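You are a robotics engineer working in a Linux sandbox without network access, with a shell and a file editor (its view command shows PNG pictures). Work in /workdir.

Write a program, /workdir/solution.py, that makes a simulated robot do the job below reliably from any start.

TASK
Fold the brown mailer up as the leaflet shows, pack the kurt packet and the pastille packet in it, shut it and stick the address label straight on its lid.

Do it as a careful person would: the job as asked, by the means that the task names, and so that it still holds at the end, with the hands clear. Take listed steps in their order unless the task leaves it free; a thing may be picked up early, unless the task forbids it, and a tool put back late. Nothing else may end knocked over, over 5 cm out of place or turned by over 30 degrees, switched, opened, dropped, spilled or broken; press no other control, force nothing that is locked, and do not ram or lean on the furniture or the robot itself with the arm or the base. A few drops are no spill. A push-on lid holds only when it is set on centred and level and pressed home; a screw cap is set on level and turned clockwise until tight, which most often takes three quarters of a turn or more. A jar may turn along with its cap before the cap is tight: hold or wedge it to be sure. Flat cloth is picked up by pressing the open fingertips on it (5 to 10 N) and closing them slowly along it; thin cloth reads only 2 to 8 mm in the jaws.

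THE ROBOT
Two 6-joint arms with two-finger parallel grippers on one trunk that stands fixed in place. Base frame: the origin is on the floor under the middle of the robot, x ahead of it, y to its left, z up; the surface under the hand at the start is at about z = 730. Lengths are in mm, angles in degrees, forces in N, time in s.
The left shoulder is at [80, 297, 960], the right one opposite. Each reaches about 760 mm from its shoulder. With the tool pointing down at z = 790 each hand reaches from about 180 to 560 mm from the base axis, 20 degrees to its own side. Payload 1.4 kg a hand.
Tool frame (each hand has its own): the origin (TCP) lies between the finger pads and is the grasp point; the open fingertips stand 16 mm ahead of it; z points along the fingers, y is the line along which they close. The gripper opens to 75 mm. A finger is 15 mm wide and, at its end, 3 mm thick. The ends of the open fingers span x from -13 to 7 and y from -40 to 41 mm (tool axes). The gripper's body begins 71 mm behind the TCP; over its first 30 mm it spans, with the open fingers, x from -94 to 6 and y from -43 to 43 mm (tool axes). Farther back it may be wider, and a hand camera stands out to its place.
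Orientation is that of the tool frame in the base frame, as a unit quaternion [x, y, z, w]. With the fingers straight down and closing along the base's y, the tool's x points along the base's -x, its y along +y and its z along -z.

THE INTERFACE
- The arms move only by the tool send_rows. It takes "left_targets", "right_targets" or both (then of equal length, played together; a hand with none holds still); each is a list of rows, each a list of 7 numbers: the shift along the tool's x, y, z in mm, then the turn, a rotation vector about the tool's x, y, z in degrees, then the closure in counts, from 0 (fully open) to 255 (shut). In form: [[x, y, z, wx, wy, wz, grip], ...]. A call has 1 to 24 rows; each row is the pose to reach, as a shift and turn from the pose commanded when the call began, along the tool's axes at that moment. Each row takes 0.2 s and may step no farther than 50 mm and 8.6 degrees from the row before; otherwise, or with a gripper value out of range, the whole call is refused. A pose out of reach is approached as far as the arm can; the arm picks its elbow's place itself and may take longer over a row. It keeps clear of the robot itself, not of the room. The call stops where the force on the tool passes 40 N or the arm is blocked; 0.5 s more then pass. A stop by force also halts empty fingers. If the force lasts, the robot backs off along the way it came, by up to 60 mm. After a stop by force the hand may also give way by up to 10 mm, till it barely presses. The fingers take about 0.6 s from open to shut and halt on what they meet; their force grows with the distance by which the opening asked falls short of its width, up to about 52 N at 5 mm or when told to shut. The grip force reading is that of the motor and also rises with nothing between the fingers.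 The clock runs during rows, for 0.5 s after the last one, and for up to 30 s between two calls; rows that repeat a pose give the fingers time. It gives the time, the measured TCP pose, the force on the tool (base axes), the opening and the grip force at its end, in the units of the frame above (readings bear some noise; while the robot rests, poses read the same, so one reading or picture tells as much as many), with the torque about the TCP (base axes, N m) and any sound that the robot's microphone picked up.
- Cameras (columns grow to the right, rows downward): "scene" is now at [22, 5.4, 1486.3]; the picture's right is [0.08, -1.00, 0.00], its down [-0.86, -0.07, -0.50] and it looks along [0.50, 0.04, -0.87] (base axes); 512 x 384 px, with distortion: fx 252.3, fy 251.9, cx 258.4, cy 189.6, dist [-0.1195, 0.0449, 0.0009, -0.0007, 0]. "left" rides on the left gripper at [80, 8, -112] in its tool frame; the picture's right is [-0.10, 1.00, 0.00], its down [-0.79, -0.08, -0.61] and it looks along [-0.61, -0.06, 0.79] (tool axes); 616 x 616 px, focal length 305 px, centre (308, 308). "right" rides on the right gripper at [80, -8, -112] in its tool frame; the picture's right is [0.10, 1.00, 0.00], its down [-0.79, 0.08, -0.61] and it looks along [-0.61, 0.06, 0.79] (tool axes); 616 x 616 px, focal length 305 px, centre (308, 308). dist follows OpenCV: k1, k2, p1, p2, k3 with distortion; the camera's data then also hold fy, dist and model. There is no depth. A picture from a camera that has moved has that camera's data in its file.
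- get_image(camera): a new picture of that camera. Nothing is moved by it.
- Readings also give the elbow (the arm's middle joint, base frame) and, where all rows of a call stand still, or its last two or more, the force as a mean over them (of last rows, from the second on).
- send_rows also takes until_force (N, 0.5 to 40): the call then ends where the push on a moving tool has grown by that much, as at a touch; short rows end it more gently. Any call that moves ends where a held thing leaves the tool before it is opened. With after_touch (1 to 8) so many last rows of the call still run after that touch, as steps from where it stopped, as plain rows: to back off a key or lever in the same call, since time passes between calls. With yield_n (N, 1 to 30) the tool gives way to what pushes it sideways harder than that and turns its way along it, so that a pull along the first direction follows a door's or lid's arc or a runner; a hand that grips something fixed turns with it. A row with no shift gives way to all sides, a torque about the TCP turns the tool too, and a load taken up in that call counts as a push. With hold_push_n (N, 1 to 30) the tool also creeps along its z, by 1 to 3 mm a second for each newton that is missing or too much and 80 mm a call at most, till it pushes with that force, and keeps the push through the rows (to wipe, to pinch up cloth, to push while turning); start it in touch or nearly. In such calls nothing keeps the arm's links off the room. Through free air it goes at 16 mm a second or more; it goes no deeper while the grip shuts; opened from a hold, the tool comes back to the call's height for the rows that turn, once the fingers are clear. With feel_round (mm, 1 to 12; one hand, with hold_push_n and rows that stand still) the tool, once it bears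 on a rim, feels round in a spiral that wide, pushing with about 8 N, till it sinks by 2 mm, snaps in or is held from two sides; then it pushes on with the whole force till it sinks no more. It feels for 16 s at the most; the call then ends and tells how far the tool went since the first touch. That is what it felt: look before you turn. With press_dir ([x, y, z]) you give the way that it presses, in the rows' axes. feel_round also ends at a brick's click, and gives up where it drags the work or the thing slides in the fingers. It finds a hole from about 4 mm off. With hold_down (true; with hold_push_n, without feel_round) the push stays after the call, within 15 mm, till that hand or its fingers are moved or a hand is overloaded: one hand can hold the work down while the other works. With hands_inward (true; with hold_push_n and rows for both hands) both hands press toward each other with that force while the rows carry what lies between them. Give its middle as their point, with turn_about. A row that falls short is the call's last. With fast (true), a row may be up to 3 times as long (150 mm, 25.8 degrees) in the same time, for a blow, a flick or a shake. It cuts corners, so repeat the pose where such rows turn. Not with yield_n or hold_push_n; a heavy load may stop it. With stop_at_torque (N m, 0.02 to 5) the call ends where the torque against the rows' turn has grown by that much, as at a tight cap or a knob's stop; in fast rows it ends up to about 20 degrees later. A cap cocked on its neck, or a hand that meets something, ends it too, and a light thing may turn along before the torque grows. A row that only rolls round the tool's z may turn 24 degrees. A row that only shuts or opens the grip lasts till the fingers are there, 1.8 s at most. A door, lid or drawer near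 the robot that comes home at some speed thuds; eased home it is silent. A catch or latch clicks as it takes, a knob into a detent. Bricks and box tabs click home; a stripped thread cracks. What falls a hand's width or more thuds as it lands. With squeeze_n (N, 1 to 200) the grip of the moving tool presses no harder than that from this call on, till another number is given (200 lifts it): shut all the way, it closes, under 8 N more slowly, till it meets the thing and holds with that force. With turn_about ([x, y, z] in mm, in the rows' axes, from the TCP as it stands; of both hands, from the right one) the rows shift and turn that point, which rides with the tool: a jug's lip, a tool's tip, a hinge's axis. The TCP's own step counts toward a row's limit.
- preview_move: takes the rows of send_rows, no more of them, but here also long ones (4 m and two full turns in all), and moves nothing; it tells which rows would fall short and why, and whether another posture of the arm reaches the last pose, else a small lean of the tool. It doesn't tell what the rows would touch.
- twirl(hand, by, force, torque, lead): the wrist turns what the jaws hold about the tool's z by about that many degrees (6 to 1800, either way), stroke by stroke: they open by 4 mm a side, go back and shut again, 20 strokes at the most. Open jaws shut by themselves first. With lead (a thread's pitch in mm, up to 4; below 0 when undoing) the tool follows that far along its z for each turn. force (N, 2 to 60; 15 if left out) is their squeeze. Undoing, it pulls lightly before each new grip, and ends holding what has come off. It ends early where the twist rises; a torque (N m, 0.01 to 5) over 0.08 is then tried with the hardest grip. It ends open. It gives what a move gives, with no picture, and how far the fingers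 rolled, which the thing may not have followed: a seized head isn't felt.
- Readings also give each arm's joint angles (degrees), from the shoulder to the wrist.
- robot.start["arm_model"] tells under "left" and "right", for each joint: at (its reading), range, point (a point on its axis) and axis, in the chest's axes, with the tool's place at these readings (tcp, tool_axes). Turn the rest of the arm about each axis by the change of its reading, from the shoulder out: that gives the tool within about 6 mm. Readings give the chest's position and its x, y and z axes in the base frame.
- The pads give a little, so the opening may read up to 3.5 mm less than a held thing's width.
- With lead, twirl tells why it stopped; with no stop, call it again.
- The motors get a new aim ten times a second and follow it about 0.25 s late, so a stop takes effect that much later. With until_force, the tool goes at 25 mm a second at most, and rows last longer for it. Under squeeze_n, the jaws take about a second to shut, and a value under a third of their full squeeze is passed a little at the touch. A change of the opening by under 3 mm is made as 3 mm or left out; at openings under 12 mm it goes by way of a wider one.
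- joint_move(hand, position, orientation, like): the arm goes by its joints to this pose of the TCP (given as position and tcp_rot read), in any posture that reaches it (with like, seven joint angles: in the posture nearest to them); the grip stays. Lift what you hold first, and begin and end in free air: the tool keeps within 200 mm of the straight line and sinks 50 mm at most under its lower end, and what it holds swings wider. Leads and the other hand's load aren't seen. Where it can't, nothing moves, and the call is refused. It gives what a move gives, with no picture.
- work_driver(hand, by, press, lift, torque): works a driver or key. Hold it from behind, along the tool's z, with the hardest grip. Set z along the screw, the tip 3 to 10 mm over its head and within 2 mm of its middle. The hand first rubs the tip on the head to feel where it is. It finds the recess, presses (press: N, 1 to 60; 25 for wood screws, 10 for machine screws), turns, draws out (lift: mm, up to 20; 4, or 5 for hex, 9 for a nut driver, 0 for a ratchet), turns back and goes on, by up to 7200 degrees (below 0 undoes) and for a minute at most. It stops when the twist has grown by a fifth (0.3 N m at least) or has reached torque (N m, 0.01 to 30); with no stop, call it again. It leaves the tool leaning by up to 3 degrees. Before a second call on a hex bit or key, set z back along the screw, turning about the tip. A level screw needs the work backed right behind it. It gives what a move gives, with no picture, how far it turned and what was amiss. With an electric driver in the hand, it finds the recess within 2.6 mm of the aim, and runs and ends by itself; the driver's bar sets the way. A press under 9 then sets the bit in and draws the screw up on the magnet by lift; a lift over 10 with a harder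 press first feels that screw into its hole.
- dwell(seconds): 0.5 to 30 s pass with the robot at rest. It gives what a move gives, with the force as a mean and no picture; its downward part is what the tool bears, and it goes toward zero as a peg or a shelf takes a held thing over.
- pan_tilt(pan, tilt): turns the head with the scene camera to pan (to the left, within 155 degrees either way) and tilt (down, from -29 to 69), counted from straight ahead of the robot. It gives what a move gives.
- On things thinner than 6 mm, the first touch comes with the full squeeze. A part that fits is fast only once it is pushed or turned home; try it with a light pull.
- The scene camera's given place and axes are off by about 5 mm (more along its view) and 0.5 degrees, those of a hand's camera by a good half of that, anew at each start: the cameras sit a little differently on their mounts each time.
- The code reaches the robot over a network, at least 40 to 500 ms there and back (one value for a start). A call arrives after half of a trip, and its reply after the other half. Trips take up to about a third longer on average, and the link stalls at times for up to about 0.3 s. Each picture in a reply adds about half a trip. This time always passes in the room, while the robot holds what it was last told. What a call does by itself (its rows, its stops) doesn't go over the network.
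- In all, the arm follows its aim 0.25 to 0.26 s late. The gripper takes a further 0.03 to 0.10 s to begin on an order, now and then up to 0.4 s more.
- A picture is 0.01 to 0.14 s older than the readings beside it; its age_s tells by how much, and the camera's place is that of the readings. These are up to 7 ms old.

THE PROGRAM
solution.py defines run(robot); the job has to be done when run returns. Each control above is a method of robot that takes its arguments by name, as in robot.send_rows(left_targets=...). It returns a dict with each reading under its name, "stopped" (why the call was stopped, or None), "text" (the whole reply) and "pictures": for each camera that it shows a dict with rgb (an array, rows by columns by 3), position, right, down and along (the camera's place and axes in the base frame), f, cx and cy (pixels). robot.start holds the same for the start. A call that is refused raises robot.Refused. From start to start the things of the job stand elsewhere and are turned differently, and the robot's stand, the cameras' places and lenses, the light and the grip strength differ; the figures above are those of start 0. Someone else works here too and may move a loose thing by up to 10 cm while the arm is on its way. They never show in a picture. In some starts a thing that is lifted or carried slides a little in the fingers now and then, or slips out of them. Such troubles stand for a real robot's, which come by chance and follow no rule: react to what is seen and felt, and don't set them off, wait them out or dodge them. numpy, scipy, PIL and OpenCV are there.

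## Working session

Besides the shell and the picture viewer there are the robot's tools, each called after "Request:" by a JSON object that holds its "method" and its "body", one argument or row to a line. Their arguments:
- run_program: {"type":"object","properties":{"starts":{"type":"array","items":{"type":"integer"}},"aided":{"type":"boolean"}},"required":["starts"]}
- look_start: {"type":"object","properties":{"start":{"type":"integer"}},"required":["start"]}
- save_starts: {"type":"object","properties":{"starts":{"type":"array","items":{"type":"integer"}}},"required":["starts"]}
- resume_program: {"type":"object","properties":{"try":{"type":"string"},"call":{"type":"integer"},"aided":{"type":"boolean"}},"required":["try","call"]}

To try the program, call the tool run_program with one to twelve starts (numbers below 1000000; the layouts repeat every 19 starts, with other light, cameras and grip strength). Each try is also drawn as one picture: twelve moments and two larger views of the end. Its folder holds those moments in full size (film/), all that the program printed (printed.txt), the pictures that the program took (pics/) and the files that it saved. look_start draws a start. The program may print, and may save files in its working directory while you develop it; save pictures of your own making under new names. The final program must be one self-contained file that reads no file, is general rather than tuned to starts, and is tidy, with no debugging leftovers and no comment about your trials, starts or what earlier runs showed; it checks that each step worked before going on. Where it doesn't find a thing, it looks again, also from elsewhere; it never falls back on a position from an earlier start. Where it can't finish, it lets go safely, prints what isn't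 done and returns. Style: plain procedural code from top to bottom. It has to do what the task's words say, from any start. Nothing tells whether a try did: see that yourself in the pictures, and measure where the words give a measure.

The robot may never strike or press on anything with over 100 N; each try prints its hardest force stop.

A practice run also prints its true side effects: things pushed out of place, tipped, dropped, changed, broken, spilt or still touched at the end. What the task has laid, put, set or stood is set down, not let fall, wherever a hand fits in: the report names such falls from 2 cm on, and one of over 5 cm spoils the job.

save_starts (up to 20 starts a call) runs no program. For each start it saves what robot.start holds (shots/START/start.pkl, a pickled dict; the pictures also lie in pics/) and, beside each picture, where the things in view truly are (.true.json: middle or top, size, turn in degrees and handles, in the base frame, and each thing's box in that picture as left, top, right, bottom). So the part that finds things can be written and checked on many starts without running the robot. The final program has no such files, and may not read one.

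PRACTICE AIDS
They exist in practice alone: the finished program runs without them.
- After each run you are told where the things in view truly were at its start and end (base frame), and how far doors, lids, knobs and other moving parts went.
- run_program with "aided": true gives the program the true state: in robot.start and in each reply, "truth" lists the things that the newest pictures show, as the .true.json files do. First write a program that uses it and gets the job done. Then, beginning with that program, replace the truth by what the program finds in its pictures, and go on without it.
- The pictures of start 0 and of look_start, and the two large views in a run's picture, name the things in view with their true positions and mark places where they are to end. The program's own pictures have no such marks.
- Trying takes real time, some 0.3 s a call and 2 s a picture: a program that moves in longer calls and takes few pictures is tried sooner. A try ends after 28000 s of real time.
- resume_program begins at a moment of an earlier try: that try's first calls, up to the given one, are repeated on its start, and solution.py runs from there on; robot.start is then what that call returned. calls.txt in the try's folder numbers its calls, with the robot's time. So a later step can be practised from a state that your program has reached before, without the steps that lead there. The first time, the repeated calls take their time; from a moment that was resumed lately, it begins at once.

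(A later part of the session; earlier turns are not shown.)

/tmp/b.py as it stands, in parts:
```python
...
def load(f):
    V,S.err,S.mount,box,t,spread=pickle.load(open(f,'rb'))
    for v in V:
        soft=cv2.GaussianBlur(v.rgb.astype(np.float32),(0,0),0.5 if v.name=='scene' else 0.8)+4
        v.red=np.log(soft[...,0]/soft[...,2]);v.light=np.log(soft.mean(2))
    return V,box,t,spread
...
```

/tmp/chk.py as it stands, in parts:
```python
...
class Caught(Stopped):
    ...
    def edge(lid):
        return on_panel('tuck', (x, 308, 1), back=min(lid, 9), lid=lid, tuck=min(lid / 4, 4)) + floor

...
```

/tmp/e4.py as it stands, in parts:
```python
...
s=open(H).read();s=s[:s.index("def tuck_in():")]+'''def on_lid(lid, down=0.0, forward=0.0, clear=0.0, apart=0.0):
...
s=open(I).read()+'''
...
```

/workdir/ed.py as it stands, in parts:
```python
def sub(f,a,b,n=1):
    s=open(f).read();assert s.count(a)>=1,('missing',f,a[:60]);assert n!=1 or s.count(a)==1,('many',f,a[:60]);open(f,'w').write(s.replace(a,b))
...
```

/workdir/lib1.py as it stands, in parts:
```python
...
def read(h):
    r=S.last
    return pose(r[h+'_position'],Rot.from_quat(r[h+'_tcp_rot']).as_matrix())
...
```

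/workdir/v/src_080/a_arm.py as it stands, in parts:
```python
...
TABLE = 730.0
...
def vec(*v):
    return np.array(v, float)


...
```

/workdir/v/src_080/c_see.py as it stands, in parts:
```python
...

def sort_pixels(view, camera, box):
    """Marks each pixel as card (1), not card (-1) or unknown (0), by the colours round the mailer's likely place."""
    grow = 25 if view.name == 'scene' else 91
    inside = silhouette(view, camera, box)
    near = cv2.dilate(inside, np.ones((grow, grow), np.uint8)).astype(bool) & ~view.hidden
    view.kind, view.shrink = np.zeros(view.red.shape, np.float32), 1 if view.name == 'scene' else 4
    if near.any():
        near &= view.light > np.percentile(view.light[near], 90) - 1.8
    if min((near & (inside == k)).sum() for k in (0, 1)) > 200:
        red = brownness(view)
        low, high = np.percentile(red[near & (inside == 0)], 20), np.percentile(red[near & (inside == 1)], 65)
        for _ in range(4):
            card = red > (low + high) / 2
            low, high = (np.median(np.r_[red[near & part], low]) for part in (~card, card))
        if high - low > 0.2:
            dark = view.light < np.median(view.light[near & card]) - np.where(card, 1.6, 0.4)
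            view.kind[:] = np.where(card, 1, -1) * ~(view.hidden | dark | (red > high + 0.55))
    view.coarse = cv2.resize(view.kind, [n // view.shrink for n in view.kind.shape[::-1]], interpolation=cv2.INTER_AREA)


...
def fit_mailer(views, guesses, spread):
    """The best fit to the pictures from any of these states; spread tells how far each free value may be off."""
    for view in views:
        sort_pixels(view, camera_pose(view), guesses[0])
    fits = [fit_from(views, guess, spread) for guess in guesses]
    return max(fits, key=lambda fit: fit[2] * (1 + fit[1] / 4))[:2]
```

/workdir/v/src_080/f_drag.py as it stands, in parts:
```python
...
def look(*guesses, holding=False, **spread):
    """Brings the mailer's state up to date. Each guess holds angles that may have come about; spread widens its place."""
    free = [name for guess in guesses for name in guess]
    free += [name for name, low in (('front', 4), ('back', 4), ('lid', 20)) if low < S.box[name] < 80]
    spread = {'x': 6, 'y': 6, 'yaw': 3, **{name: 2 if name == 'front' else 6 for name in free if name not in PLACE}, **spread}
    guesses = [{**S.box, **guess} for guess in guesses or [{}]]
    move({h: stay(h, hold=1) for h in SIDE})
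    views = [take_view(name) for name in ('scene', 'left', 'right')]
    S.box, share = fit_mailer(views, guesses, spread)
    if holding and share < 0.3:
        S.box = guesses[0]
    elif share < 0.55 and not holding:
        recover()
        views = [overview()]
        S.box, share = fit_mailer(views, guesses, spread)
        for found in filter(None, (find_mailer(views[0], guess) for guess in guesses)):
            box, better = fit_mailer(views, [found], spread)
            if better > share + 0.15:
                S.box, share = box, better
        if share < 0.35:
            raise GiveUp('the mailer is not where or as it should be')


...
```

```bash
cd /workdir && cat src/d_calib.py; cat runs/081_start421/pics/049_scene.json; cat runs/081_start421/pics/028_scene.json; ls v/*.py | head -80
```

```text
# ---------------------------------------------------------------- finding the blank, calibrating on it

ARM_SPREAD = np.repeat([3.0, 3.0, 2.0, 10.0, 0.3, 2.7], 3)
SCENE_SPREAD = np.repeat([0.5, 5.0], 3)
FINGER_ENDS = np.array([(5.8, 39.4, 16), (5.8, -39.4, 16)])


def flat_blank(x, y, yaw):
    return {**{name: 0.0 for name in PANELS}, 'x': x, 'y': y, 'yaw': yaw}


def from_above(view, image, z, xs, ys):
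    """The image as a map of the level z, rows along x and columns along y; NaN where it can't be seen."""
    X, Y = np.meshgrid(xs, ys, indexing='ij')
    uv = pixels(view, camera_pose(view), np.stack([X, Y, 0 * X + z], -1))
    return sample(np.where(view.hidden, np.nan, image), uv)


def find_mailer(view, like):
    """Slides and turns the shape of a mailer folded like this over the brown parts of the table; None if it fits nowhere."""
    cell, half, eye = 5.0, 85, camera_pose(view)[:3, 3]
    xs, ys = np.arange(-200, 1100, cell), np.arange(-850, 850, cell)
    red = from_above(view, view.red, TABLE + CARD, xs, ys)
    bare = np.nanpercentile(red[(xs > 270) & (xs < 680)][:, abs(ys) < 450], 30)
    brown = np.nan_to_num(np.where(np.isnan(red), np.nan, np.where(red > bare + 0.28, 1, -1))).astype(np.float32)
    best = (0.55, None)
    for yaw in np.arange(-180, 180, 4.0):
        shape = np.zeros((2 * half + 1,) * 2, np.uint8)
        for T, slab in zip(frames({**like, 'yaw': yaw}).values(), SLABS):
            rays = apply(T, slab[1]) - eye
            shadow = eye + rays * (TABLE + CARD - eye[2]) / rays[:, 2:] - (like['x'], like['y'], 0)
            cv2.fillPoly(shape, [np.rint(shadow[:, 1::-1] / cell + half).astype(np.int32)], 1)
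        rim = cv2.dilate(shape, np.ones((9, 9), np.uint8)) - shape
        score = cv2.matchTemplate(brown, (shape / shape.sum() - rim / rim.sum()).astype(np.float32) / 2, cv2.TM_CCORR)
        i, j = np.unravel_index(score.argmax(), score.shape)
        if score[i, j] > best[0]:
            best = (score[i, j], {**like, 'x': xs[i + half], 'y': ys[j + half], 'yaw': yaw})
    return best[1] and fit_mailer([view], [best[1]], {'x': 6, 'y': 6, 'yaw': 3})[0]


def turned_to_fit(view, box):
    """The pose of a hand's camera, which may be several degrees off, turned so that it sees the flat blank where it is."""
    camera, pivot = camera_pose(view), pivot_of(view)
    sort_pixels(view, camera, box)
    kind = np.pad(cv2.GaussianBlur(view.kind, (0, 0), 3), 1)
    panel, P, out = EDGE_PANEL[::3], EDGE_POINT[::3], np.cross(EDGE_WAY[::3], UP) * 5
    turns = np.array(np.meshgrid(*[np.arange(-7.5, 8, 1.25)] * 3)).reshape(3, -1).T
    Rs = Rot.from_rotvec(turns, degrees=True).as_matrix()
    sides = []
    for s in (1, -1):
        uv = pixels(view, camera, (placed(box, panel, P + s * out) - pivot) @ Rs + pivot)
        u, v = np.moveaxis(np.rint(uv).clip(-1, len(view.kind)).astype(int) + 1, -1, 0)
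        sides.append(kind[v, u])
    score = np.minimum(np.maximum(*sides), -np.minimum(*sides)).clip(0).sum(1)
    return nudge(np.r_[turns[score.argmax()], 0, 0, 0], pivot) @ camera


def sighting(view, box, camera, reaches):
    """The camera's pose in the flat blank's axes as one picture tells it, and how firmly; None if too little of it fits."""
    pivot = pivot_of(view)
    sort_pixels(view, camera, box)
    for reach in reaches:
        edges = find_edges(view, camera, box, reach)
        fit = least_squares(lambda x: np.r_[misses(edges, nudge(x, pivot) @ camera, box), x * 0.05], np.zeros(6),
                            loss='cauchy', f_scale=reach / 6, max_nfev=12)
        camera = nudge(fit.x, pivot) @ camera
    miss = misses(edges, camera, box)
    good = abs(miss) < 1.5
    if good.sum() < max(40, 0.6 * len(edges.expected)):
        return None
    J = np.column_stack([(misses(edges, camera @ nudge(d), box) - miss) / 0.01 for d in 0.01 * np.eye(6)])[good]
    noise = np.repeat([0.01, 0.1] if view.name == 'scene' else [0.08, 0.3], 3)
    weight = np.linalg.cholesky(np.linalg.inv(2.25 * np.linalg.inv(J.T @ J + 1e-6 * np.eye(6)) + np.diag(noise ** 2))).T
    return SimpleNamespace(view=view, camera=inverse(frames(box)['base']) @ camera, weight=weight)


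def finger_ends(views):
    """Where the ends of the open fingers show in a hand's pictures: the tops of two dark wedges."""
    found = []
    for u, v in np.rint(pixels(views[0], S.mount[views[0].name], FINGER_ENDS)).astype(int):
        patch = np.exp(np.max([view.light[v - 24:v + 24, u - 24:u + 24] for view in views], 0))
        patch = cv2.resize(patch, None, fx=4, fy=4, interpolation=cv2.INTER_CUBIC)
        dark = patch < (np.percentile(patch[-40:], 10) + np.percentile(patch[:60], 30)) / 2
        _, labels, stats, _ = cv2.connectedComponentsWithStats(dark.astype(np.uint8))
        rows, columns = np.nonzero(labels == 1 + stats[1:, 4].argmax())
        found.append((u - 24.5 + (columns[rows <= rows.min() + 4].mean() + 0.5) / 4, v - 24.5 + rows.min() / 4))
    return np.array(found)


def calibrate():
    """Finds the errors of both arms and of the three cameras, and the blank's places, from all sightings."""
    spread = np.r_[ARM_SPREAD, ARM_SPREAD, SCENE_SPREAD]
    lenses = {s.view.name: s.view for s in S.rounds[0].sightings}

    def errors(x):
        return {'left': x[:18], 'right': x[18:36], 'scene': x[36:42]}

    def residuals(x):
        err, parts = errors(x), []
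        for taken, place in zip(S.rounds, x[42:].reshape(-1, 3)):
            base = pose([*place[:2], TABLE], rz(place[2]))
            for s in taken.sightings:
                D = inverse(camera_pose(s.view, err[s.view.name])) @ base @ s.camera
                parts.append(s.weight @ np.r_[turn_of(D[:3, :3]), D[:3, 3]])
        parts += [2 * (pixels(lenses[h], S.mount[h] @ nudge(err[h][12:]), FINGER_ENDS) - S.ends[h]).ravel() for h in SIDE]
        return np.concatenate(parts + [x[:42] / spread])

    x = np.r_[S.err['left'], S.err['right'], S.err['scene'], np.ravel([r.place for r in S.rounds])]
    x = robust_fit(residuals, x, (200, 30, 8, 3, 2), plain=8 + 42)
    S.err = errors(x)
    for taken, place in zip(S.rounds, x[42:].reshape(-1, 3)):
        taken.place = place
    S.box = flat_blank(*x[-3:])


def rest(h):
    """The route to a place at the side from which the arm hides nothing of the table."""
    return route(h, (170, 510 * SIDE[h], 985), rz(25 * SIDE[h]) @ DOWN, over=TABLE + 190)


def overview():
    fly({h: rest(h) for h in SIDE})
    return take_view('scene')


def far_poses(h):
    s = SIDE[h]
    x, y = np.clip(at(0, 40, 0)[:2], (380, -110), (450, 110))
    return [(vec(x + dx, y + s * dy, z), lean(s * heading, angle, s * roll)) for dx, dy, z, heading, angle, roll in (
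        (-30, 180, 900, 170, 5, 0), (-50, 140, 850, 140, 30, 0), (10, 150, 860, 120, 40, 55), (20, 130, 850, 90, 12, 0),
        (50, 190, 860, 90, 30, -5), (-40, 170, 850, 70, 8, 0), (0, 150, 880, 110, 25, -10))]


def working_poses(h, lift):
    """Poses close over the blank that are like those of the folding."""
    poses = {'left': ((0, 300, 35, 12, 15), (0, 270, 45, 45, 10), (0, 130, 50, 60, 25), (20, 180, 45, 40, 28), (30, 80, 45, 0, 22),
                      (-10, 20, 45, 30, 12), (40, 110, 70, 0, 55), (-70, 190, 50, 10, 0)),
             'right': ((0, 30, 35, 25, 12), (20, -130, 45, 45, 10), (20, -140, 50, 56, 22), (30, -50, 45, 0, 22), (40, -110, 70, 0, 55),
                       (-20, -150, 50, 35, 10), (60, -130, 60, 40, 28), (-70, -60, 50, 10, 0))}
    poses = [(at(x, y, z + lift), slanted(own_side(h), outward, backward)) for x, y, z, outward, backward in poses[h]]
    return [(p + next((z for z in range(0, 70, 5) if gap_to_things(balls(h, joints_for(h, p + z * UP, R), 75)) > 16 + lift), 70) * UP, R)
            for p, R in poses]


def calibration_round(poses):
    """Takes pictures of the flat blank from these poses and calibrates anew; False if it moved meanwhile or doesn't fit."""
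    views = [overview()]
    first = find_mailer(views[0], flat_blank(400, 0, 0))
    if not first:
        return False
    S.box = first
    for k, pair in enumerate(zip(*map(poses, SIDE))):
        fly({h: route(h, p, R, opening=75, over=TABLE + (0 if k else 150)) + [way(p, R, hold=1)] for h, (p, R) in zip(SIDE, pair)})
        views += [take_view(h) for h in SIDE]
    views.append(overview())
    S.box = find_mailer(views[-1], first) or first
    if S.box is first or abs(wrap(place_of(S.box) - place_of(first))).max() > 2:
        return False
    if not S.rounds:
        S.ends = {h: finger_ends([v for v in views if v.name == h]) for h in SIDE}
    S.rounds.append(SimpleNamespace(place=place_of(S.box)))
    for reaches in ((14, 8, 4), (6, 4, 3)):
        rough = len(S.rounds) == 1 and reaches[0] == 14
        found = [sighting(v, S.box, turned_to_fit(v, S.box) if rough and v.name in SIDE else camera_pose(v), reaches[v.name == 'scene':])
                 for v in views]
        S.rounds[-1].sightings = [s for s in found if s]
        if any(sum(s.view.name == name for s in found if s) < least for name, least in (('left', 3), ('right', 3), ('scene', 1))):
            S.rounds.pop()
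            return False
        calibrate()
    S.overview = views[-1]
    return True


def calibrate_from_afar():
    for pan in (None, None, 0, 25, -25):
        if pan is not None:
            heard(S.robot.pan_tilt(pan=pan, tilt=58))
        if calibration_round(far_poses):
            return
    raise GiveUp('the flat mailer was not found')


def calibrate_from_near():
    """Refines the calibration with the blank in its place, from higher up if a hand has brushed it."""
    for lift in (10, 22, 36):
        drag_blank(S.first_place)
        try:
            if calibration_round(lambda h: working_poses(h, lift)):
                return
        except Stopped:
            recover()
            look(x=20, y=20, yaw=10)
{"position": [28.4, 0.3, 1493.2], "right": [0.0048, -1.0, 0.0], "down": [-0.8157, -0.0039, -0.5784], "along": [0.5784, 0.0028, -0.8157], "f": 253.8, "cx": 258.4, "cy": 189.6, "fy": 253.4, "dist": [-0.1195, 0.0449, 0.0009, -0.0007, 0], "model": "radial", "age_s": 0.035}{"position": [28.5, 0.3, 1493.2], "right": [0.0049, -1.0, 0.0], "down": [-0.8157, -0.004, -0.5784], "along": [0.5784, 0.0028, -0.8157], "f": 253.8, "cx": 258.4, "cy": 189.6, "fy": 253.4, "dist": [-0.1195, 0.0449, 0.0009, -0.0007, 0], "model": "radial", "age_s": 0.029}v/acc.py
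v/ba1.py
v/ba2.py
v/ba3.py
v/ba4.py
v/ba5.py
v/cal1.py
v/cal2.py
v/cal3.py
v/caltest.py
v/caltest2.py
v/cam1.py
v/col.py
v/d1.py
v/d2.py
v/dry.py
v/f_drag_040.py
v/flex.py
v/fr.py
v/g_fold_040.py
v/g_fold_innerfirst.py
v/gaps.py
v/gripmap.py
v/h_pack_060.py
v/h_pack_tuckfirst.py
v/hand_shape.py
v/inbox.py
v/label1.py
v/lay.py
v/lid2.py
v/lidkin.py
v/load.py
v/mkcal.py
v/mock.py
v/orient.py
v/orient2.py
v/orient3.py
v/palm.py
v/sol_074.py
v/sol_075.py
v/sol_076.py
v/sol_077.py
v/sol_078.py
v/sol_081.py
v/t1.py
v/t2.py
v/t3.py
v/t4.py
v/t5.py
v/t6.py
v/t7.py
v/t8.py
v/th5.py
v/th6.py
v/th7.py
v/th8.py
v/th9.py
v/tips.py
v/tips2.py
v/tuck3.py
v/tuck4.py
```

```bash
cd /workdir && sed -n 1,60p src/a_arm.py && grep -n "def begin" -A28 src/a_arm.py && cat v/mock.py | head -70
```

```text
"""Folds the brown mailer, packs the two packets, shuts it and sticks the label on its lid."""
import re
from types import SimpleNamespace

import cv2
import numpy as np
from scipy.ndimage import map_coordinates
from scipy.optimize import least_squares
from scipy.spatial import cKDTree
from scipy.spatial.transform import Rotation as Rot

S = SimpleNamespace()  # what the program knows of the robot and the room
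TABLE = 730.0
UP = np.array([0.0, 0.0, 1.0])


class GiveUp(Exception):
    """A step could not be done."""


class Stopped(GiveUp):
    """The robot ended a move by itself."""


class Caught(Stopped):
    """One flap is in the way of another."""


# ---------------------------------------------------------------- geometry

def vec(*v):
    return np.array(v, float)


def unit(v):
    return np.asarray(v, float) / np.linalg.norm(v)


def sin(a):
    return np.sin(np.radians(a))


def cos(a):
    return np.cos(np.radians(a))


def wrap(a, period=360.0):
    return (a + period / 2) % period - period / 2


def rx(a):
    c, s = cos(a), sin(a)
    return np.array([[1, 0, 0], [0, c, -s], [0, s, c]])


def ry(a):
    c, s = cos(a), sin(a)
    return np.array([[c, 0, s], [0, 1, 0], [-s, 0, c]])


409:def begin(robot):
410-    S.robot, S.last, S.unsure, S.clicks, S.handled, S.rounds = robot, robot.start, set(), 0, set(), []
411-    S.ear_grip = 95.5  # how far up the blank a back ear is pinched
412-    S.err = {'left': np.zeros(18), 'right': np.zeros(18), 'scene': np.zeros(6)}
413-    S.mount = {h: inverse(pose(S.last[h + '_position'], Rot.from_quat(S.last[h + '_tcp_rot']).as_matrix()))
414-               @ given_pose(S.last['pictures'][h]) for h in SIDE}
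415-    S.arm = {h: SimpleNamespace(point=TIP, opening=75.0) for h in SIDE}
416-    for h in SIDE:
417-        take_readings_as_aim(h)
418-
# smoke test: runs solution.py against an ideal robot that shows stale pictures; catches crashes only
import sys,pickle,numpy as np,os,copy
start=sys.argv[1];t0=float(sys.argv[2]) if len(sys.argv)>2 else 0
os.makedirs(f'/tmp/mock_start{start}',exist_ok=True);os.chdir(f'/tmp/mock_start{start}');os.system('rm -f log.txt')
G={};exec(compile(open(os.environ.get('SOL','/workdir/solution.py')).read(),'solution.py','exec'),G);S=G['S'];CALLS=[];G.setdefault('truth',dict)
class R:
    class Refused(Exception): pass
    def __init__(s):
        s.start=pickle.load(open(f'/workdir/shots/{int(start)%19}/start.pkl','rb'));s.start['time_s']=t0;s.start.setdefault('truth',[]);s.t=t0;s.n=0;s.pics=0;s.T=None
    def reply(s):
        r=dict(s.start);r.update(text='click click',stopped=None,time_s=round(s.t,1));s.n+=1
        for h,T in s.T.items():
            r[h+'_joint angles']=np.insert(G['plain_joints'](h,T),2,0).tolist();r[h+'_gripper_width']=s.w[h]
        return r
    def init(s):
        if s.T is None: s.T={h:S.arm[h].sent for h in G['SIDE']};s.w={h:S.arm[h].opening for h in G['SIDE']}
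    def send_rows(s,left_targets=None,right_targets=None,**o):
        s.init();f=sys._getframe(1)
        while f.f_code.co_name in('move','go','fly','play'): f=f.f_back
        CALLS.append((f.f_code.co_name,left_targets,right_targets,o))
        for h,rows in(('left',left_targets),('right',right_targets)):
            if rows:
                assert len(rows)<=24;r=np.array(rows[-1],float);s.T[h]=s.T[h]@G['pose'](r[:3],G['turn'](r[3:6]));s.w[h]=max(51 if o.get('squeeze_n')==25 or (s.w[h]==51 and r[6]==255) else 7,75*(1-r[6]/255));n=len(rows)
        s.t+=.2*n+.7;return s.reply()
    def get_image(s,camera):
        s.init();s.t+=.15;s.pics+=1;p=overview_picture() if OV and camera=='scene' else dict(s.start['pictures'][camera])
        if camera!='scene':
            C=s.T[camera]@S.mount[camera];p.update(position=C[:3,3],right=C[:3,0],down=C[:3,1],along=C[:3,2])
        return {'pictures':{camera:p}}
    def joint_move(s,**k): s.t+=1.2;return s.reply()
    def dwell(s,seconds): s.init();s.t+=seconds;return s.reply()
    def pan_tilt(s,**k): s.t+=1;return s.reply()
OUT=eval(os.environ.get('OUT','[]'))
def fit(views,guesses,spread):
    b=dict(guesses[0])
    if b['lid']==76 and OUT: b.update(lid=OUT.pop(),tuck=52)
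    if spread.get('x')==20: b.update({n:b[n]+.9*G['wrap'](g-b[n]) for n,g in zip(G['PLACE'],S.first_place)} if np.abs(G['wrap'](G['place_of'](b)-S.first_place)).max()<40 else {})
    return b,1.0
G['fit_mailer']=fit
LAY=pickle.load(open('/workdir/v/layouts.pkl','rb'))[int(start)%19]
import glob,json
from PIL import Image
OV=[f for f in sorted(glob.glob('/workdir/runs/06[3-9]_start*/pics/002_scene.png')) if int(f.split('start')[1].split('/')[0])%19==int(start)%19]
def overview_picture():
    j=json.load(open(OV[-1][:-4]+'.json'));j=j.get('camera',j);return {**{k:np.array(v) if isinstance(v,list) else v for k,v in j.items()},'rgb':np.array(Image.open(OV[-1]).convert('RGB'))}
def cal(poses):
    if not getattr(S,'box',None): S.box=G['flat_blank'](*LAY['brown mailer']['centre'][:2],LAY['brown mailer']['yaw'])
    S.overview=G['overview']()
    for k,pair in enumerate(zip(*map(poses,G['SIDE']))): G['fly']({h:G['route'](h,p,R,opening=75,over=730+(0 if k else 150))+[G['way'](p,R,hold=1)] for h,(p,R) in zip(G['SIDE'],pair)})
    G['overview']();return True
G['calibration_round']=cal
import itertools;cnt=itertools.count()
G['redness_inside']=lambda:np.full(900,(0,-1,1)[min(next(cnt),2)])
G['label_shows']=lambda:True
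G['true_box']=lambda:dict(S.box)
_ft=G['find_thing']
def ft(view,name,floor=730,near=None):
    if name in getattr(S,'things',{}) and S.things[name]: return S.things[name]
    t=pickle.load(open('/workdir/v/layouts.pkl','rb'))[int(start)%19][name.replace('label','address label')]
    return G['SimpleNamespace'](top=np.r_[t['centre'][:2],730+G['LOOKS'][name].height],yaw=t['yaw'],score=1)
G['find_thing']=ft
G['truth']=lambda _t=G['truth']:{**{n:{'centre':[0,0,0],'yaw':0} for n in G['PACKETS']},**_t()}  # clicks
G['checkpoint']=lambda name:G['say']('GRAZE ---- done',name,S.last['time_s'])
r=R();G['run'](r);pickle.dump(CALLS,open(os.environ.get('DUMP','/tmp/calls.pkl'),'wb'));print('mock ok: %.0f s, %d calls, %d pictures'%(r.t-t0,r.n,r.pics));os.system('grep -aE "beyond|GAVE|GRAZE" log.txt | head -%s'%os.environ.get('N',8))
```

```bash
cd /workdir && python3 -c "
from PIL import Image
ims=[Image.open('runs/081_start421/pics/%s.png'%n).convert('RGB') for n in ('028_scene','043_scene','049_scene','044_left','045_right')]
W=Image.new('RGB',(1536,384+616))
for i in range(3): W.paste(ims[i],(512*i,0))
W.paste(ims[3],(0,384));W.paste(ims[4],(616,384))
W.save('/tmp/a.png')"
```

```text
(no output)
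```

View /tmp/a.png

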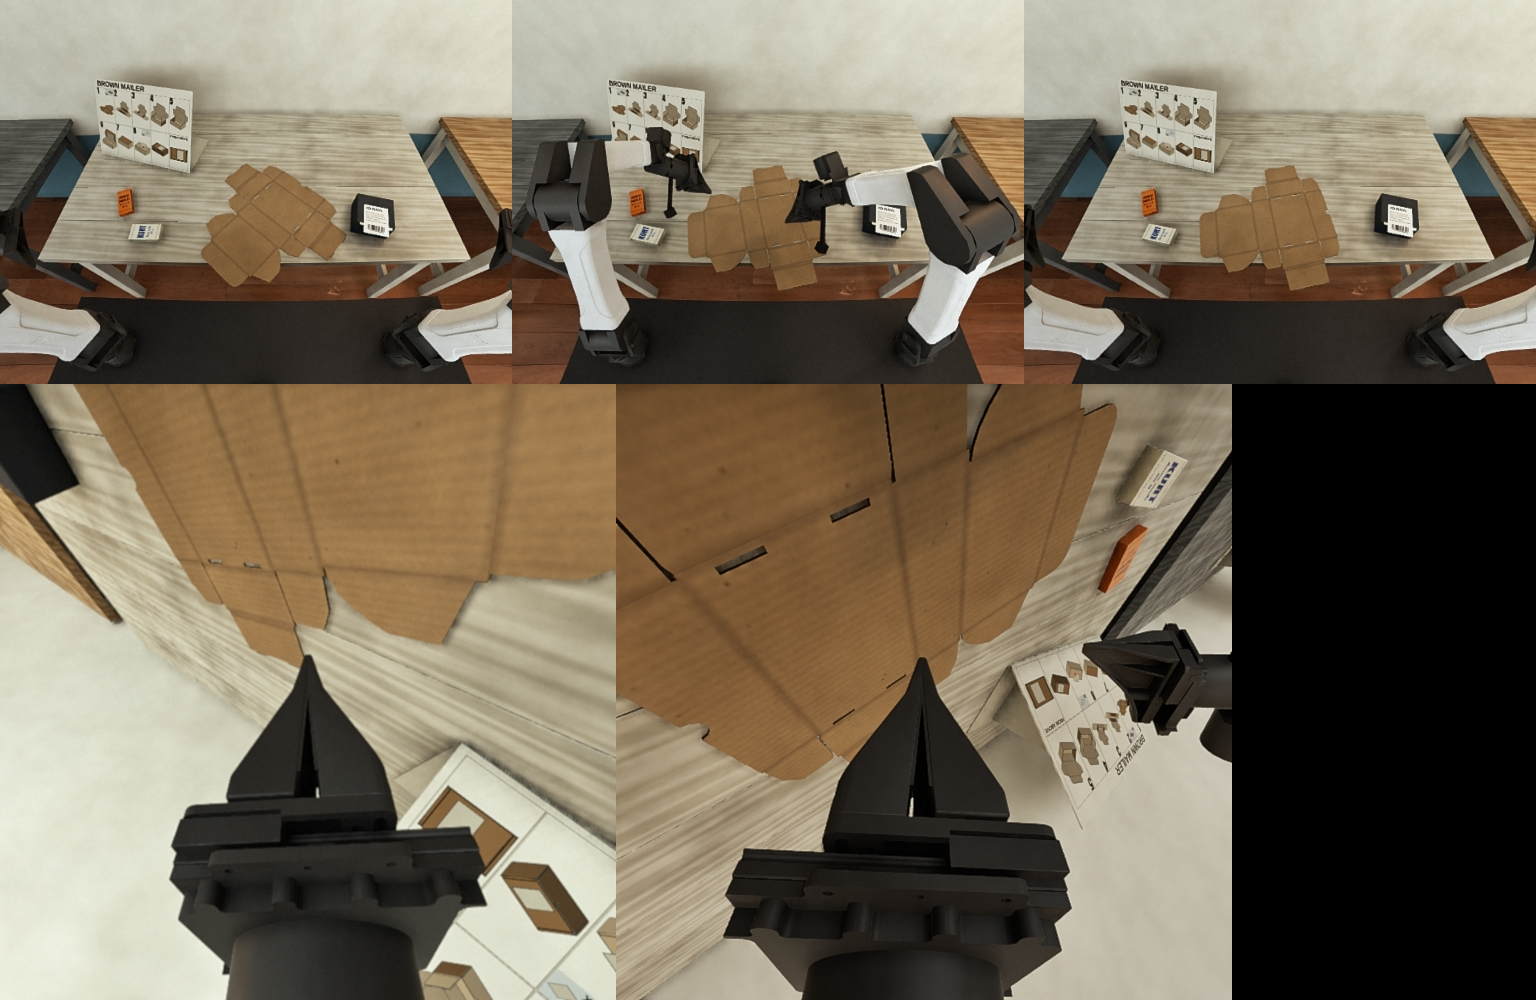

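```bash
cd /workdir && cat > v/replay.py <<'EOF'
import sys,pickle,json,os,numpy as np,cv2
from PIL import Image
G={};exec(compile(open(os.environ.get('SOL','/workdir/solution.py')).read(),'solution.py','exec'),G);S=G['S']
class R:
    start=pickle.load(open('/workdir/shots/2/start.pkl','rb'))
G['begin'](R)
def picture(f):
    j=json.load(open(f+'.json'));j=j.get('camera',j);return {**{k:np.array(v) if isinstance(v,list) else v for k,v in j.items()},'rgb':np.array(Image.open(f+'.png').convert('RGB'))}
Q={h:G['joints_for'](h,np.array((170,510*G['SIDE'][h],985.)),G['rz'](25*G['SIDE'][h])@G['DOWN']) for h in G['SIDE']}
def scene(f): return G['make_view']('scene',picture(f),Q,{h:20 for h in Q})
def show(view,box,out,k=3):
    cam=G['camera_pose'](view);im=cv2.resize(view.rgb,None,fx=k,fy=k,interpolation=cv2.INTER_CUBIC)
    for u,v in G['pixels'](view,cam,G['placed'](box,G['EDGE_PANEL'],G['EDGE_POINT'])): cv2.circle(im,(int((u+.5)*k),int((v+.5)*k)),1,(0,255,0),-1)
    kind=cv2.resize(((view.kind+1)*127).astype(np.uint8),None,fx=k,fy=k,interpolation=cv2.INTER_NEAREST)
    Image.fromarray(np.hstack([im[120*k:330*k,130*k:400*k],np.dstack([kind]*3)[120*k:330*k,130*k:400*k]])).save(out)
EOF
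cat > /tmp/t.py <<'EOF'
exec(open('/workdir/v/replay.py').read())
v=scene('runs/081_start421/pics/049_scene')
b=G['flat_blank'](454,-31,12)
sp={'x':20,'y':20,'yaw':10}
f=G['find_mailer'](v,b);print('find',f and G['place_of'](f))
for d in ((0,0,0),(10,10,5),(-20,15,-8),(0,0,10),(0,0,-10),(20,0,0),(-20,0,0)):
    g=G['flat_blank'](*(np.array((454,-31,12))+d))
    box,share=G['fit_mailer']([v],[g],sp);print(d,G['place_of'](box).round(1),round(share,2))
box,share=G['fit_mailer']([v],[b],sp)
show(v,box,'/tmp/a.png')
EOF
python3 /tmp/t.py
```

```text
find [446.67677633 -32.2861432   12.07063034]
(0, 0, 0) [446.7 -32.3  12.1] 0.74
(10, 10, 5) [446.6 -32.3  12.1] 0.74
(-20, 15, -8) [402.  -41.   10.4] 0.22
(0, 0, 10) [446.6 -32.2  12.1] 0.74
(0, 0, -10) [446.6 -32.3  12.1] 0.74
(20, 0, 0) [446.7 -32.3  12.1] 0.74
(-20, 0, 0) [386.5 -36.6  27.6] 0.11
```

View /tmp/a.png

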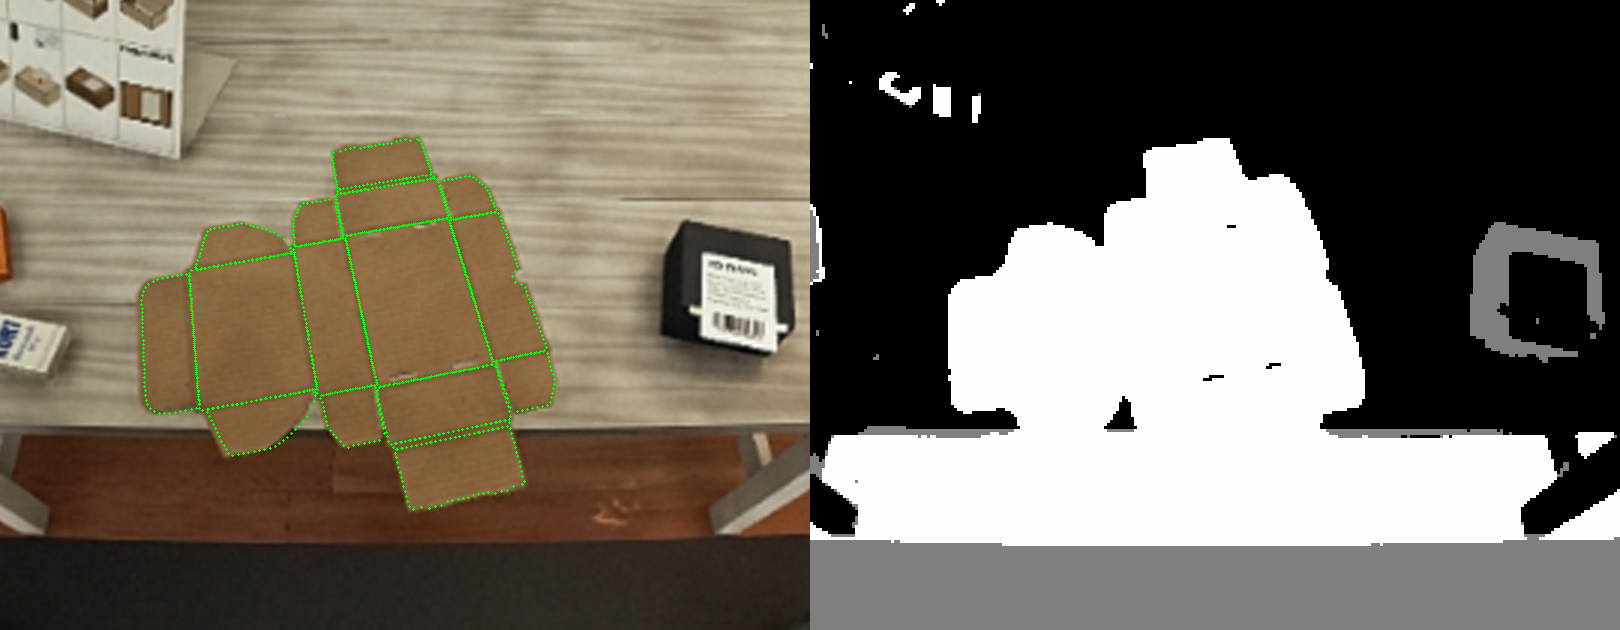

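```bash
cd /workdir && grep -n "S.front" src/*.py | cut -c1-170; grep -n "def survey" -B12 -A32 src/e_things.py; python3 -c "
from PIL import Image
import glob
S=[s for s in range(412,424) if s!=421]
W=Image.new('RGB',(4*400,3*300))
for k,s in enumerate(S):
    f=sorted(glob.glob('runs/081_start%d/pics/*_scene.png'%s))[-1]
    W.paste(Image.open(f).convert('RGB').crop((160,140,320,260)).resize((400,300),Image.BICUBIC),(400*(k%4),300*(k//4)))
W.save('/tmp/b.png')"
```

```text
src/e_things.py:100:    S.front = np.percentile([MAP_X[np.flatnonzero(column[MAP_X < 330]).max(initial=0)]
src/f_drag.py:120:    places = places[places[:, 0] > S.front + 105]
src/f_drag.py:136:                         + (max(0, S.front + 80 - line[:, 0].min()) / 10) ** 2)
src/f_drag.py:147:        spare = {h: np.minimum.reduce([590 - r, r - 260, 2 * (P[..., 0] - max(S.front + 20, 250)), 0 * r + 4 * (190 - length)]).min(0)
74-    for _ in range(6):
75-        i, j = np.unravel_index(scores.argmax(), scores.shape)
76-        if scores[i, j] < 0.45:
77-            break
78-        scores[np.hypot(xs[:, None] - xs[i], ys - ys[j]) < 14] = 0
79-        us, vs = (np.arange(-reach - 8, reach + 8.5) + v for v in (xs[i], ys[j]))
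80-        close, turns = (m[reach:-reach, reach:-reach] for m in match_print(view, name, z, us, vs, yaws[i, j] + np.arange(-7, 7.1)))
81-        i, j = np.unravel_index(close.argmax(), close.shape)
82-        found.append(SimpleNamespace(top=vec(us[i + reach], vs[j + reach], z), yaw=turns[i, j], score=close[i, j]))
83-    return max((thing for thing in found if thing.score > LOOKS[name].least), key=lambda thing: thing.score, default=None)
84-
85-
86:def survey(view):
87-    """Maps how far each spot is from the feeder and the leaflet, and from anything that isn't bare table."""
88-    bare_red, bare_light = table_colour(view)
89-    red, light = (from_above(view, image, TABLE, MAP_X, MAP_Y) for image in (view.red - bare_red, view.light - bare_light))
90-    X, Y = np.meshgrid(MAP_X, MAP_Y, indexing='ij')
91-    loose = from_above(view, silhouette(view, camera_pose(view), S.box).astype(float), TABLE, MAP_X, MAP_Y) > 0
92-    loose = cv2.dilate(loose.astype(np.uint8), np.ones((7, 7), np.uint8)) > 0
93-    for name in PACKETS:
94-        loose |= np.hypot(X - S.things[name].top[0] - 5, Y - S.things[name].top[1] - 3) < 85
95-
96-    def solid(mask, cells):
97-        return cv2.morphologyEx((mask & ~loose).astype(np.uint8), cv2.MORPH_OPEN, np.ones((cells, cells), np.uint8))
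98-
99-    not_table = solid(~((abs(red) < 0.25) & (light > -1.4)), 4)
100-    S.front = np.percentile([MAP_X[np.flatnonzero(column[MAP_X < 330]).max(initial=0)]
101-                             for column in not_table.T[abs(MAP_Y - 130) < 330]], 70)
102-    drawings = solid((red > 0.2) & (X > 570) & (Y > -150) & (Y < 520), 3)
103-    blocked = cv2.dilate(drawings, np.ones((45, 36), np.uint8), anchor=(26, 29))  # the leaflet round its drawings
104-    label = S.things['label']
105-    x, y = np.tensordot(rz(-label.yaw)[:2, :2], [X - label.top[0], Y - label.top[1]], 1)
106-    blocked |= (abs(x) < 61) & (abs(y - 30) < 61) | (abs(x) < 40) & (abs(y) < 52)
107-    S.clear, S.bare = (cv2.distanceTransform(1 - mask, cv2.DIST_L2, 5) * CELL for mask in (blocked, blocked | not_table))
108-
109-
110-def on_map(distances, P):
111-    return map_coordinates(distances, [(P[..., 0] - MAP_X[0]) / CELL, (P[..., 1] - MAP_Y[0]) / CELL], order=1, mode='nearest')
```

View /tmp/b.png

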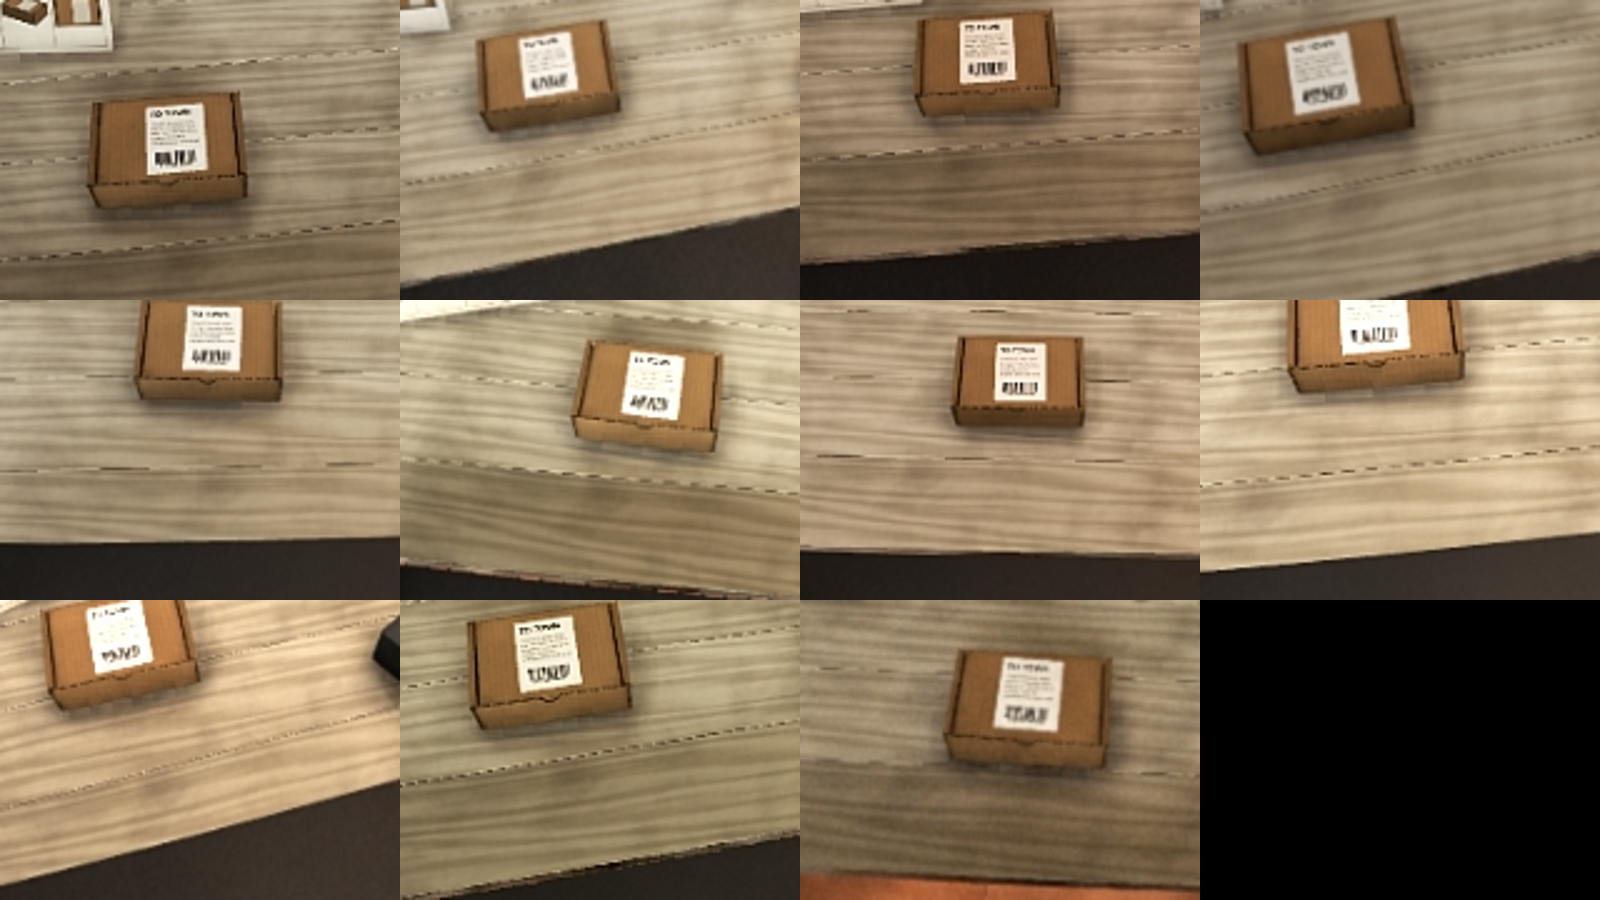

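```bash
cd /workdir && cp -r src v/src_081 && PYTHONPATH=. python3 - <<'EOF'
from ed import *
sub('src/c_see.py','''def sort_pixels(view, camera, box):''','''def past_the_edge(view, camera):
    """The pixels that look past the table's front edge."""
    a, b, c = np.cross(vec(S.front + 10, 0, TABLE) - camera[:3, 3], (0, 1, 0)) @ camera[:3, :3]
    v, u = np.indices(view.red.shape)
    return a * (u - view.centre[0]) / view.focal[0] + b * (v - view.centre[1]) / view.focal[1] + c < 0


def sort_pixels(view, camera, box):''')
sub('src/c_see.py','''    near = cv2.dilate(inside, np.ones((grow, grow), np.uint8)).astype(bool) & ~view.hidden
''','''    near = cv2.dilate(inside, np.ones((grow, grow), np.uint8)).astype(bool) & ~view.hidden
    floor = past_the_edge(view, camera)
    floor_near = floor & near & (inside == 0)
''')
sub('src/c_see.py','''    view.coarse = cv2.resize(''','''    if (view.kind[floor_near] > 0).sum() > 50 + floor_near.sum() / 3:  # a floor of the card's colour tells nothing
        view.kind[floor] = 0
    view.coarse = cv2.resize(''')
sub('src/a_arm.py','''    S.ear_grip = 95.5  # how far up the blank a back ear is pinched
''','''    S.ear_grip = 95.5  # how far up the blank a back ear is pinched
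    S.front = -1000.0  # the table's front edge, out of sight till it is surveyed
''')
sub('src/f_drag.py','''            box, better = fit_mailer(views, [found], spread)''','''            box, better = fit_mailer(views, [found], {**spread, 'x': 4, 'y': 4, 'yaw': 2})''')
EOF
cat src/[a-y]_*.py > /tmp/new.py; nproc
cat > /tmp/t.py <<'EOF'
exec(open('/workdir/v/replay.py').read())
v0=scene('runs/081_start421/pics/028_scene')
S.box=G['find_mailer'](v0,G['flat_blank'](400,0,0));print(G['place_of'](S.box))
S.things={n:G['find_thing'](v0,n) for n in G['LOOKS']}
if not S.things['kurt packet']: S.things['kurt packet']=G['SimpleNamespace'](top=np.array([394,370,750.]))
G['survey'](v0);print('front',S.front)
sp={'x':20,'y':20,'yaw':10}
for name in ('049','043'):
  v=scene('runs/081_start421/pics/%s_scene'%name)
  for d in ((0,0,0),(10,10,5),(-20,15,-8),(-30,-20,8),(0,0,-12),(25,0,0),(-20,0,0),(-40,0,0),(-25,25,10)):
    g=G['flat_blank'](*(np.array((447,-32,12))+d))
    box,share=G['fit_mailer']([v],[g],sp);print(name,d,G['place_of'](box).round(1),round(share,2))
v=scene('runs/081_start421/pics/049_scene')
box,share=G['fit_mailer']([v],[G['flat_blank'](430,-20,5)],sp)
show(v,box,'/tmp/a.png')
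EOF
SOL=/tmp/new.py python3 /tmp/t.py
```

```text
2
[496.55397799 -80.48103968  47.84576019]
front 284.0
049 (0, 0, 0) [446.7 -32.2  12.1] 1.0
049 (10, 10, 5) [446.7 -32.2  12.1] 1.0
049 (-20, 15, -8) [446.7 -32.2  12. ] 1.0
049 (-30, -20, 8) [446.7 -32.3  12.1] 1.0
049 (0, 0, -12) [446.7 -32.2  12.1] 1.0
049 (25, 0, 0) [446.7 -32.2  12.1] 1.0
049 (-20, 0, 0) [446.7 -32.2  12.1] 1.0
049 (-40, 0, 0) [446.6 -32.2  12.1] 1.0
049 (-25, 25, 10) [446.7 -32.3  12.1] 1.0
043 (0, 0, 0) [445.3 -29.4  11.6] 0.98
043 (10, 10, 5) [445.3 -29.4  11.6] 0.98
043 (-20, 15, -8) [445.3 -29.4  11.6] 0.98
043 (-30, -20, 8) [445.3 -29.4  11.7] 0.98
043 (0, 0, -12) [445.3 -29.4  11.6] 0.98
043 (25, 0, 0) [445.3 -29.4  11.6] 0.98
043 (-20, 0, 0) [445.3 -29.4  11.7] 0.98
043 (-40, 0, 0) [445.3 -29.4  11.7] 0.98
043 (-25, 25, 10) [445.3 -29.5  11.7] 0.98
```

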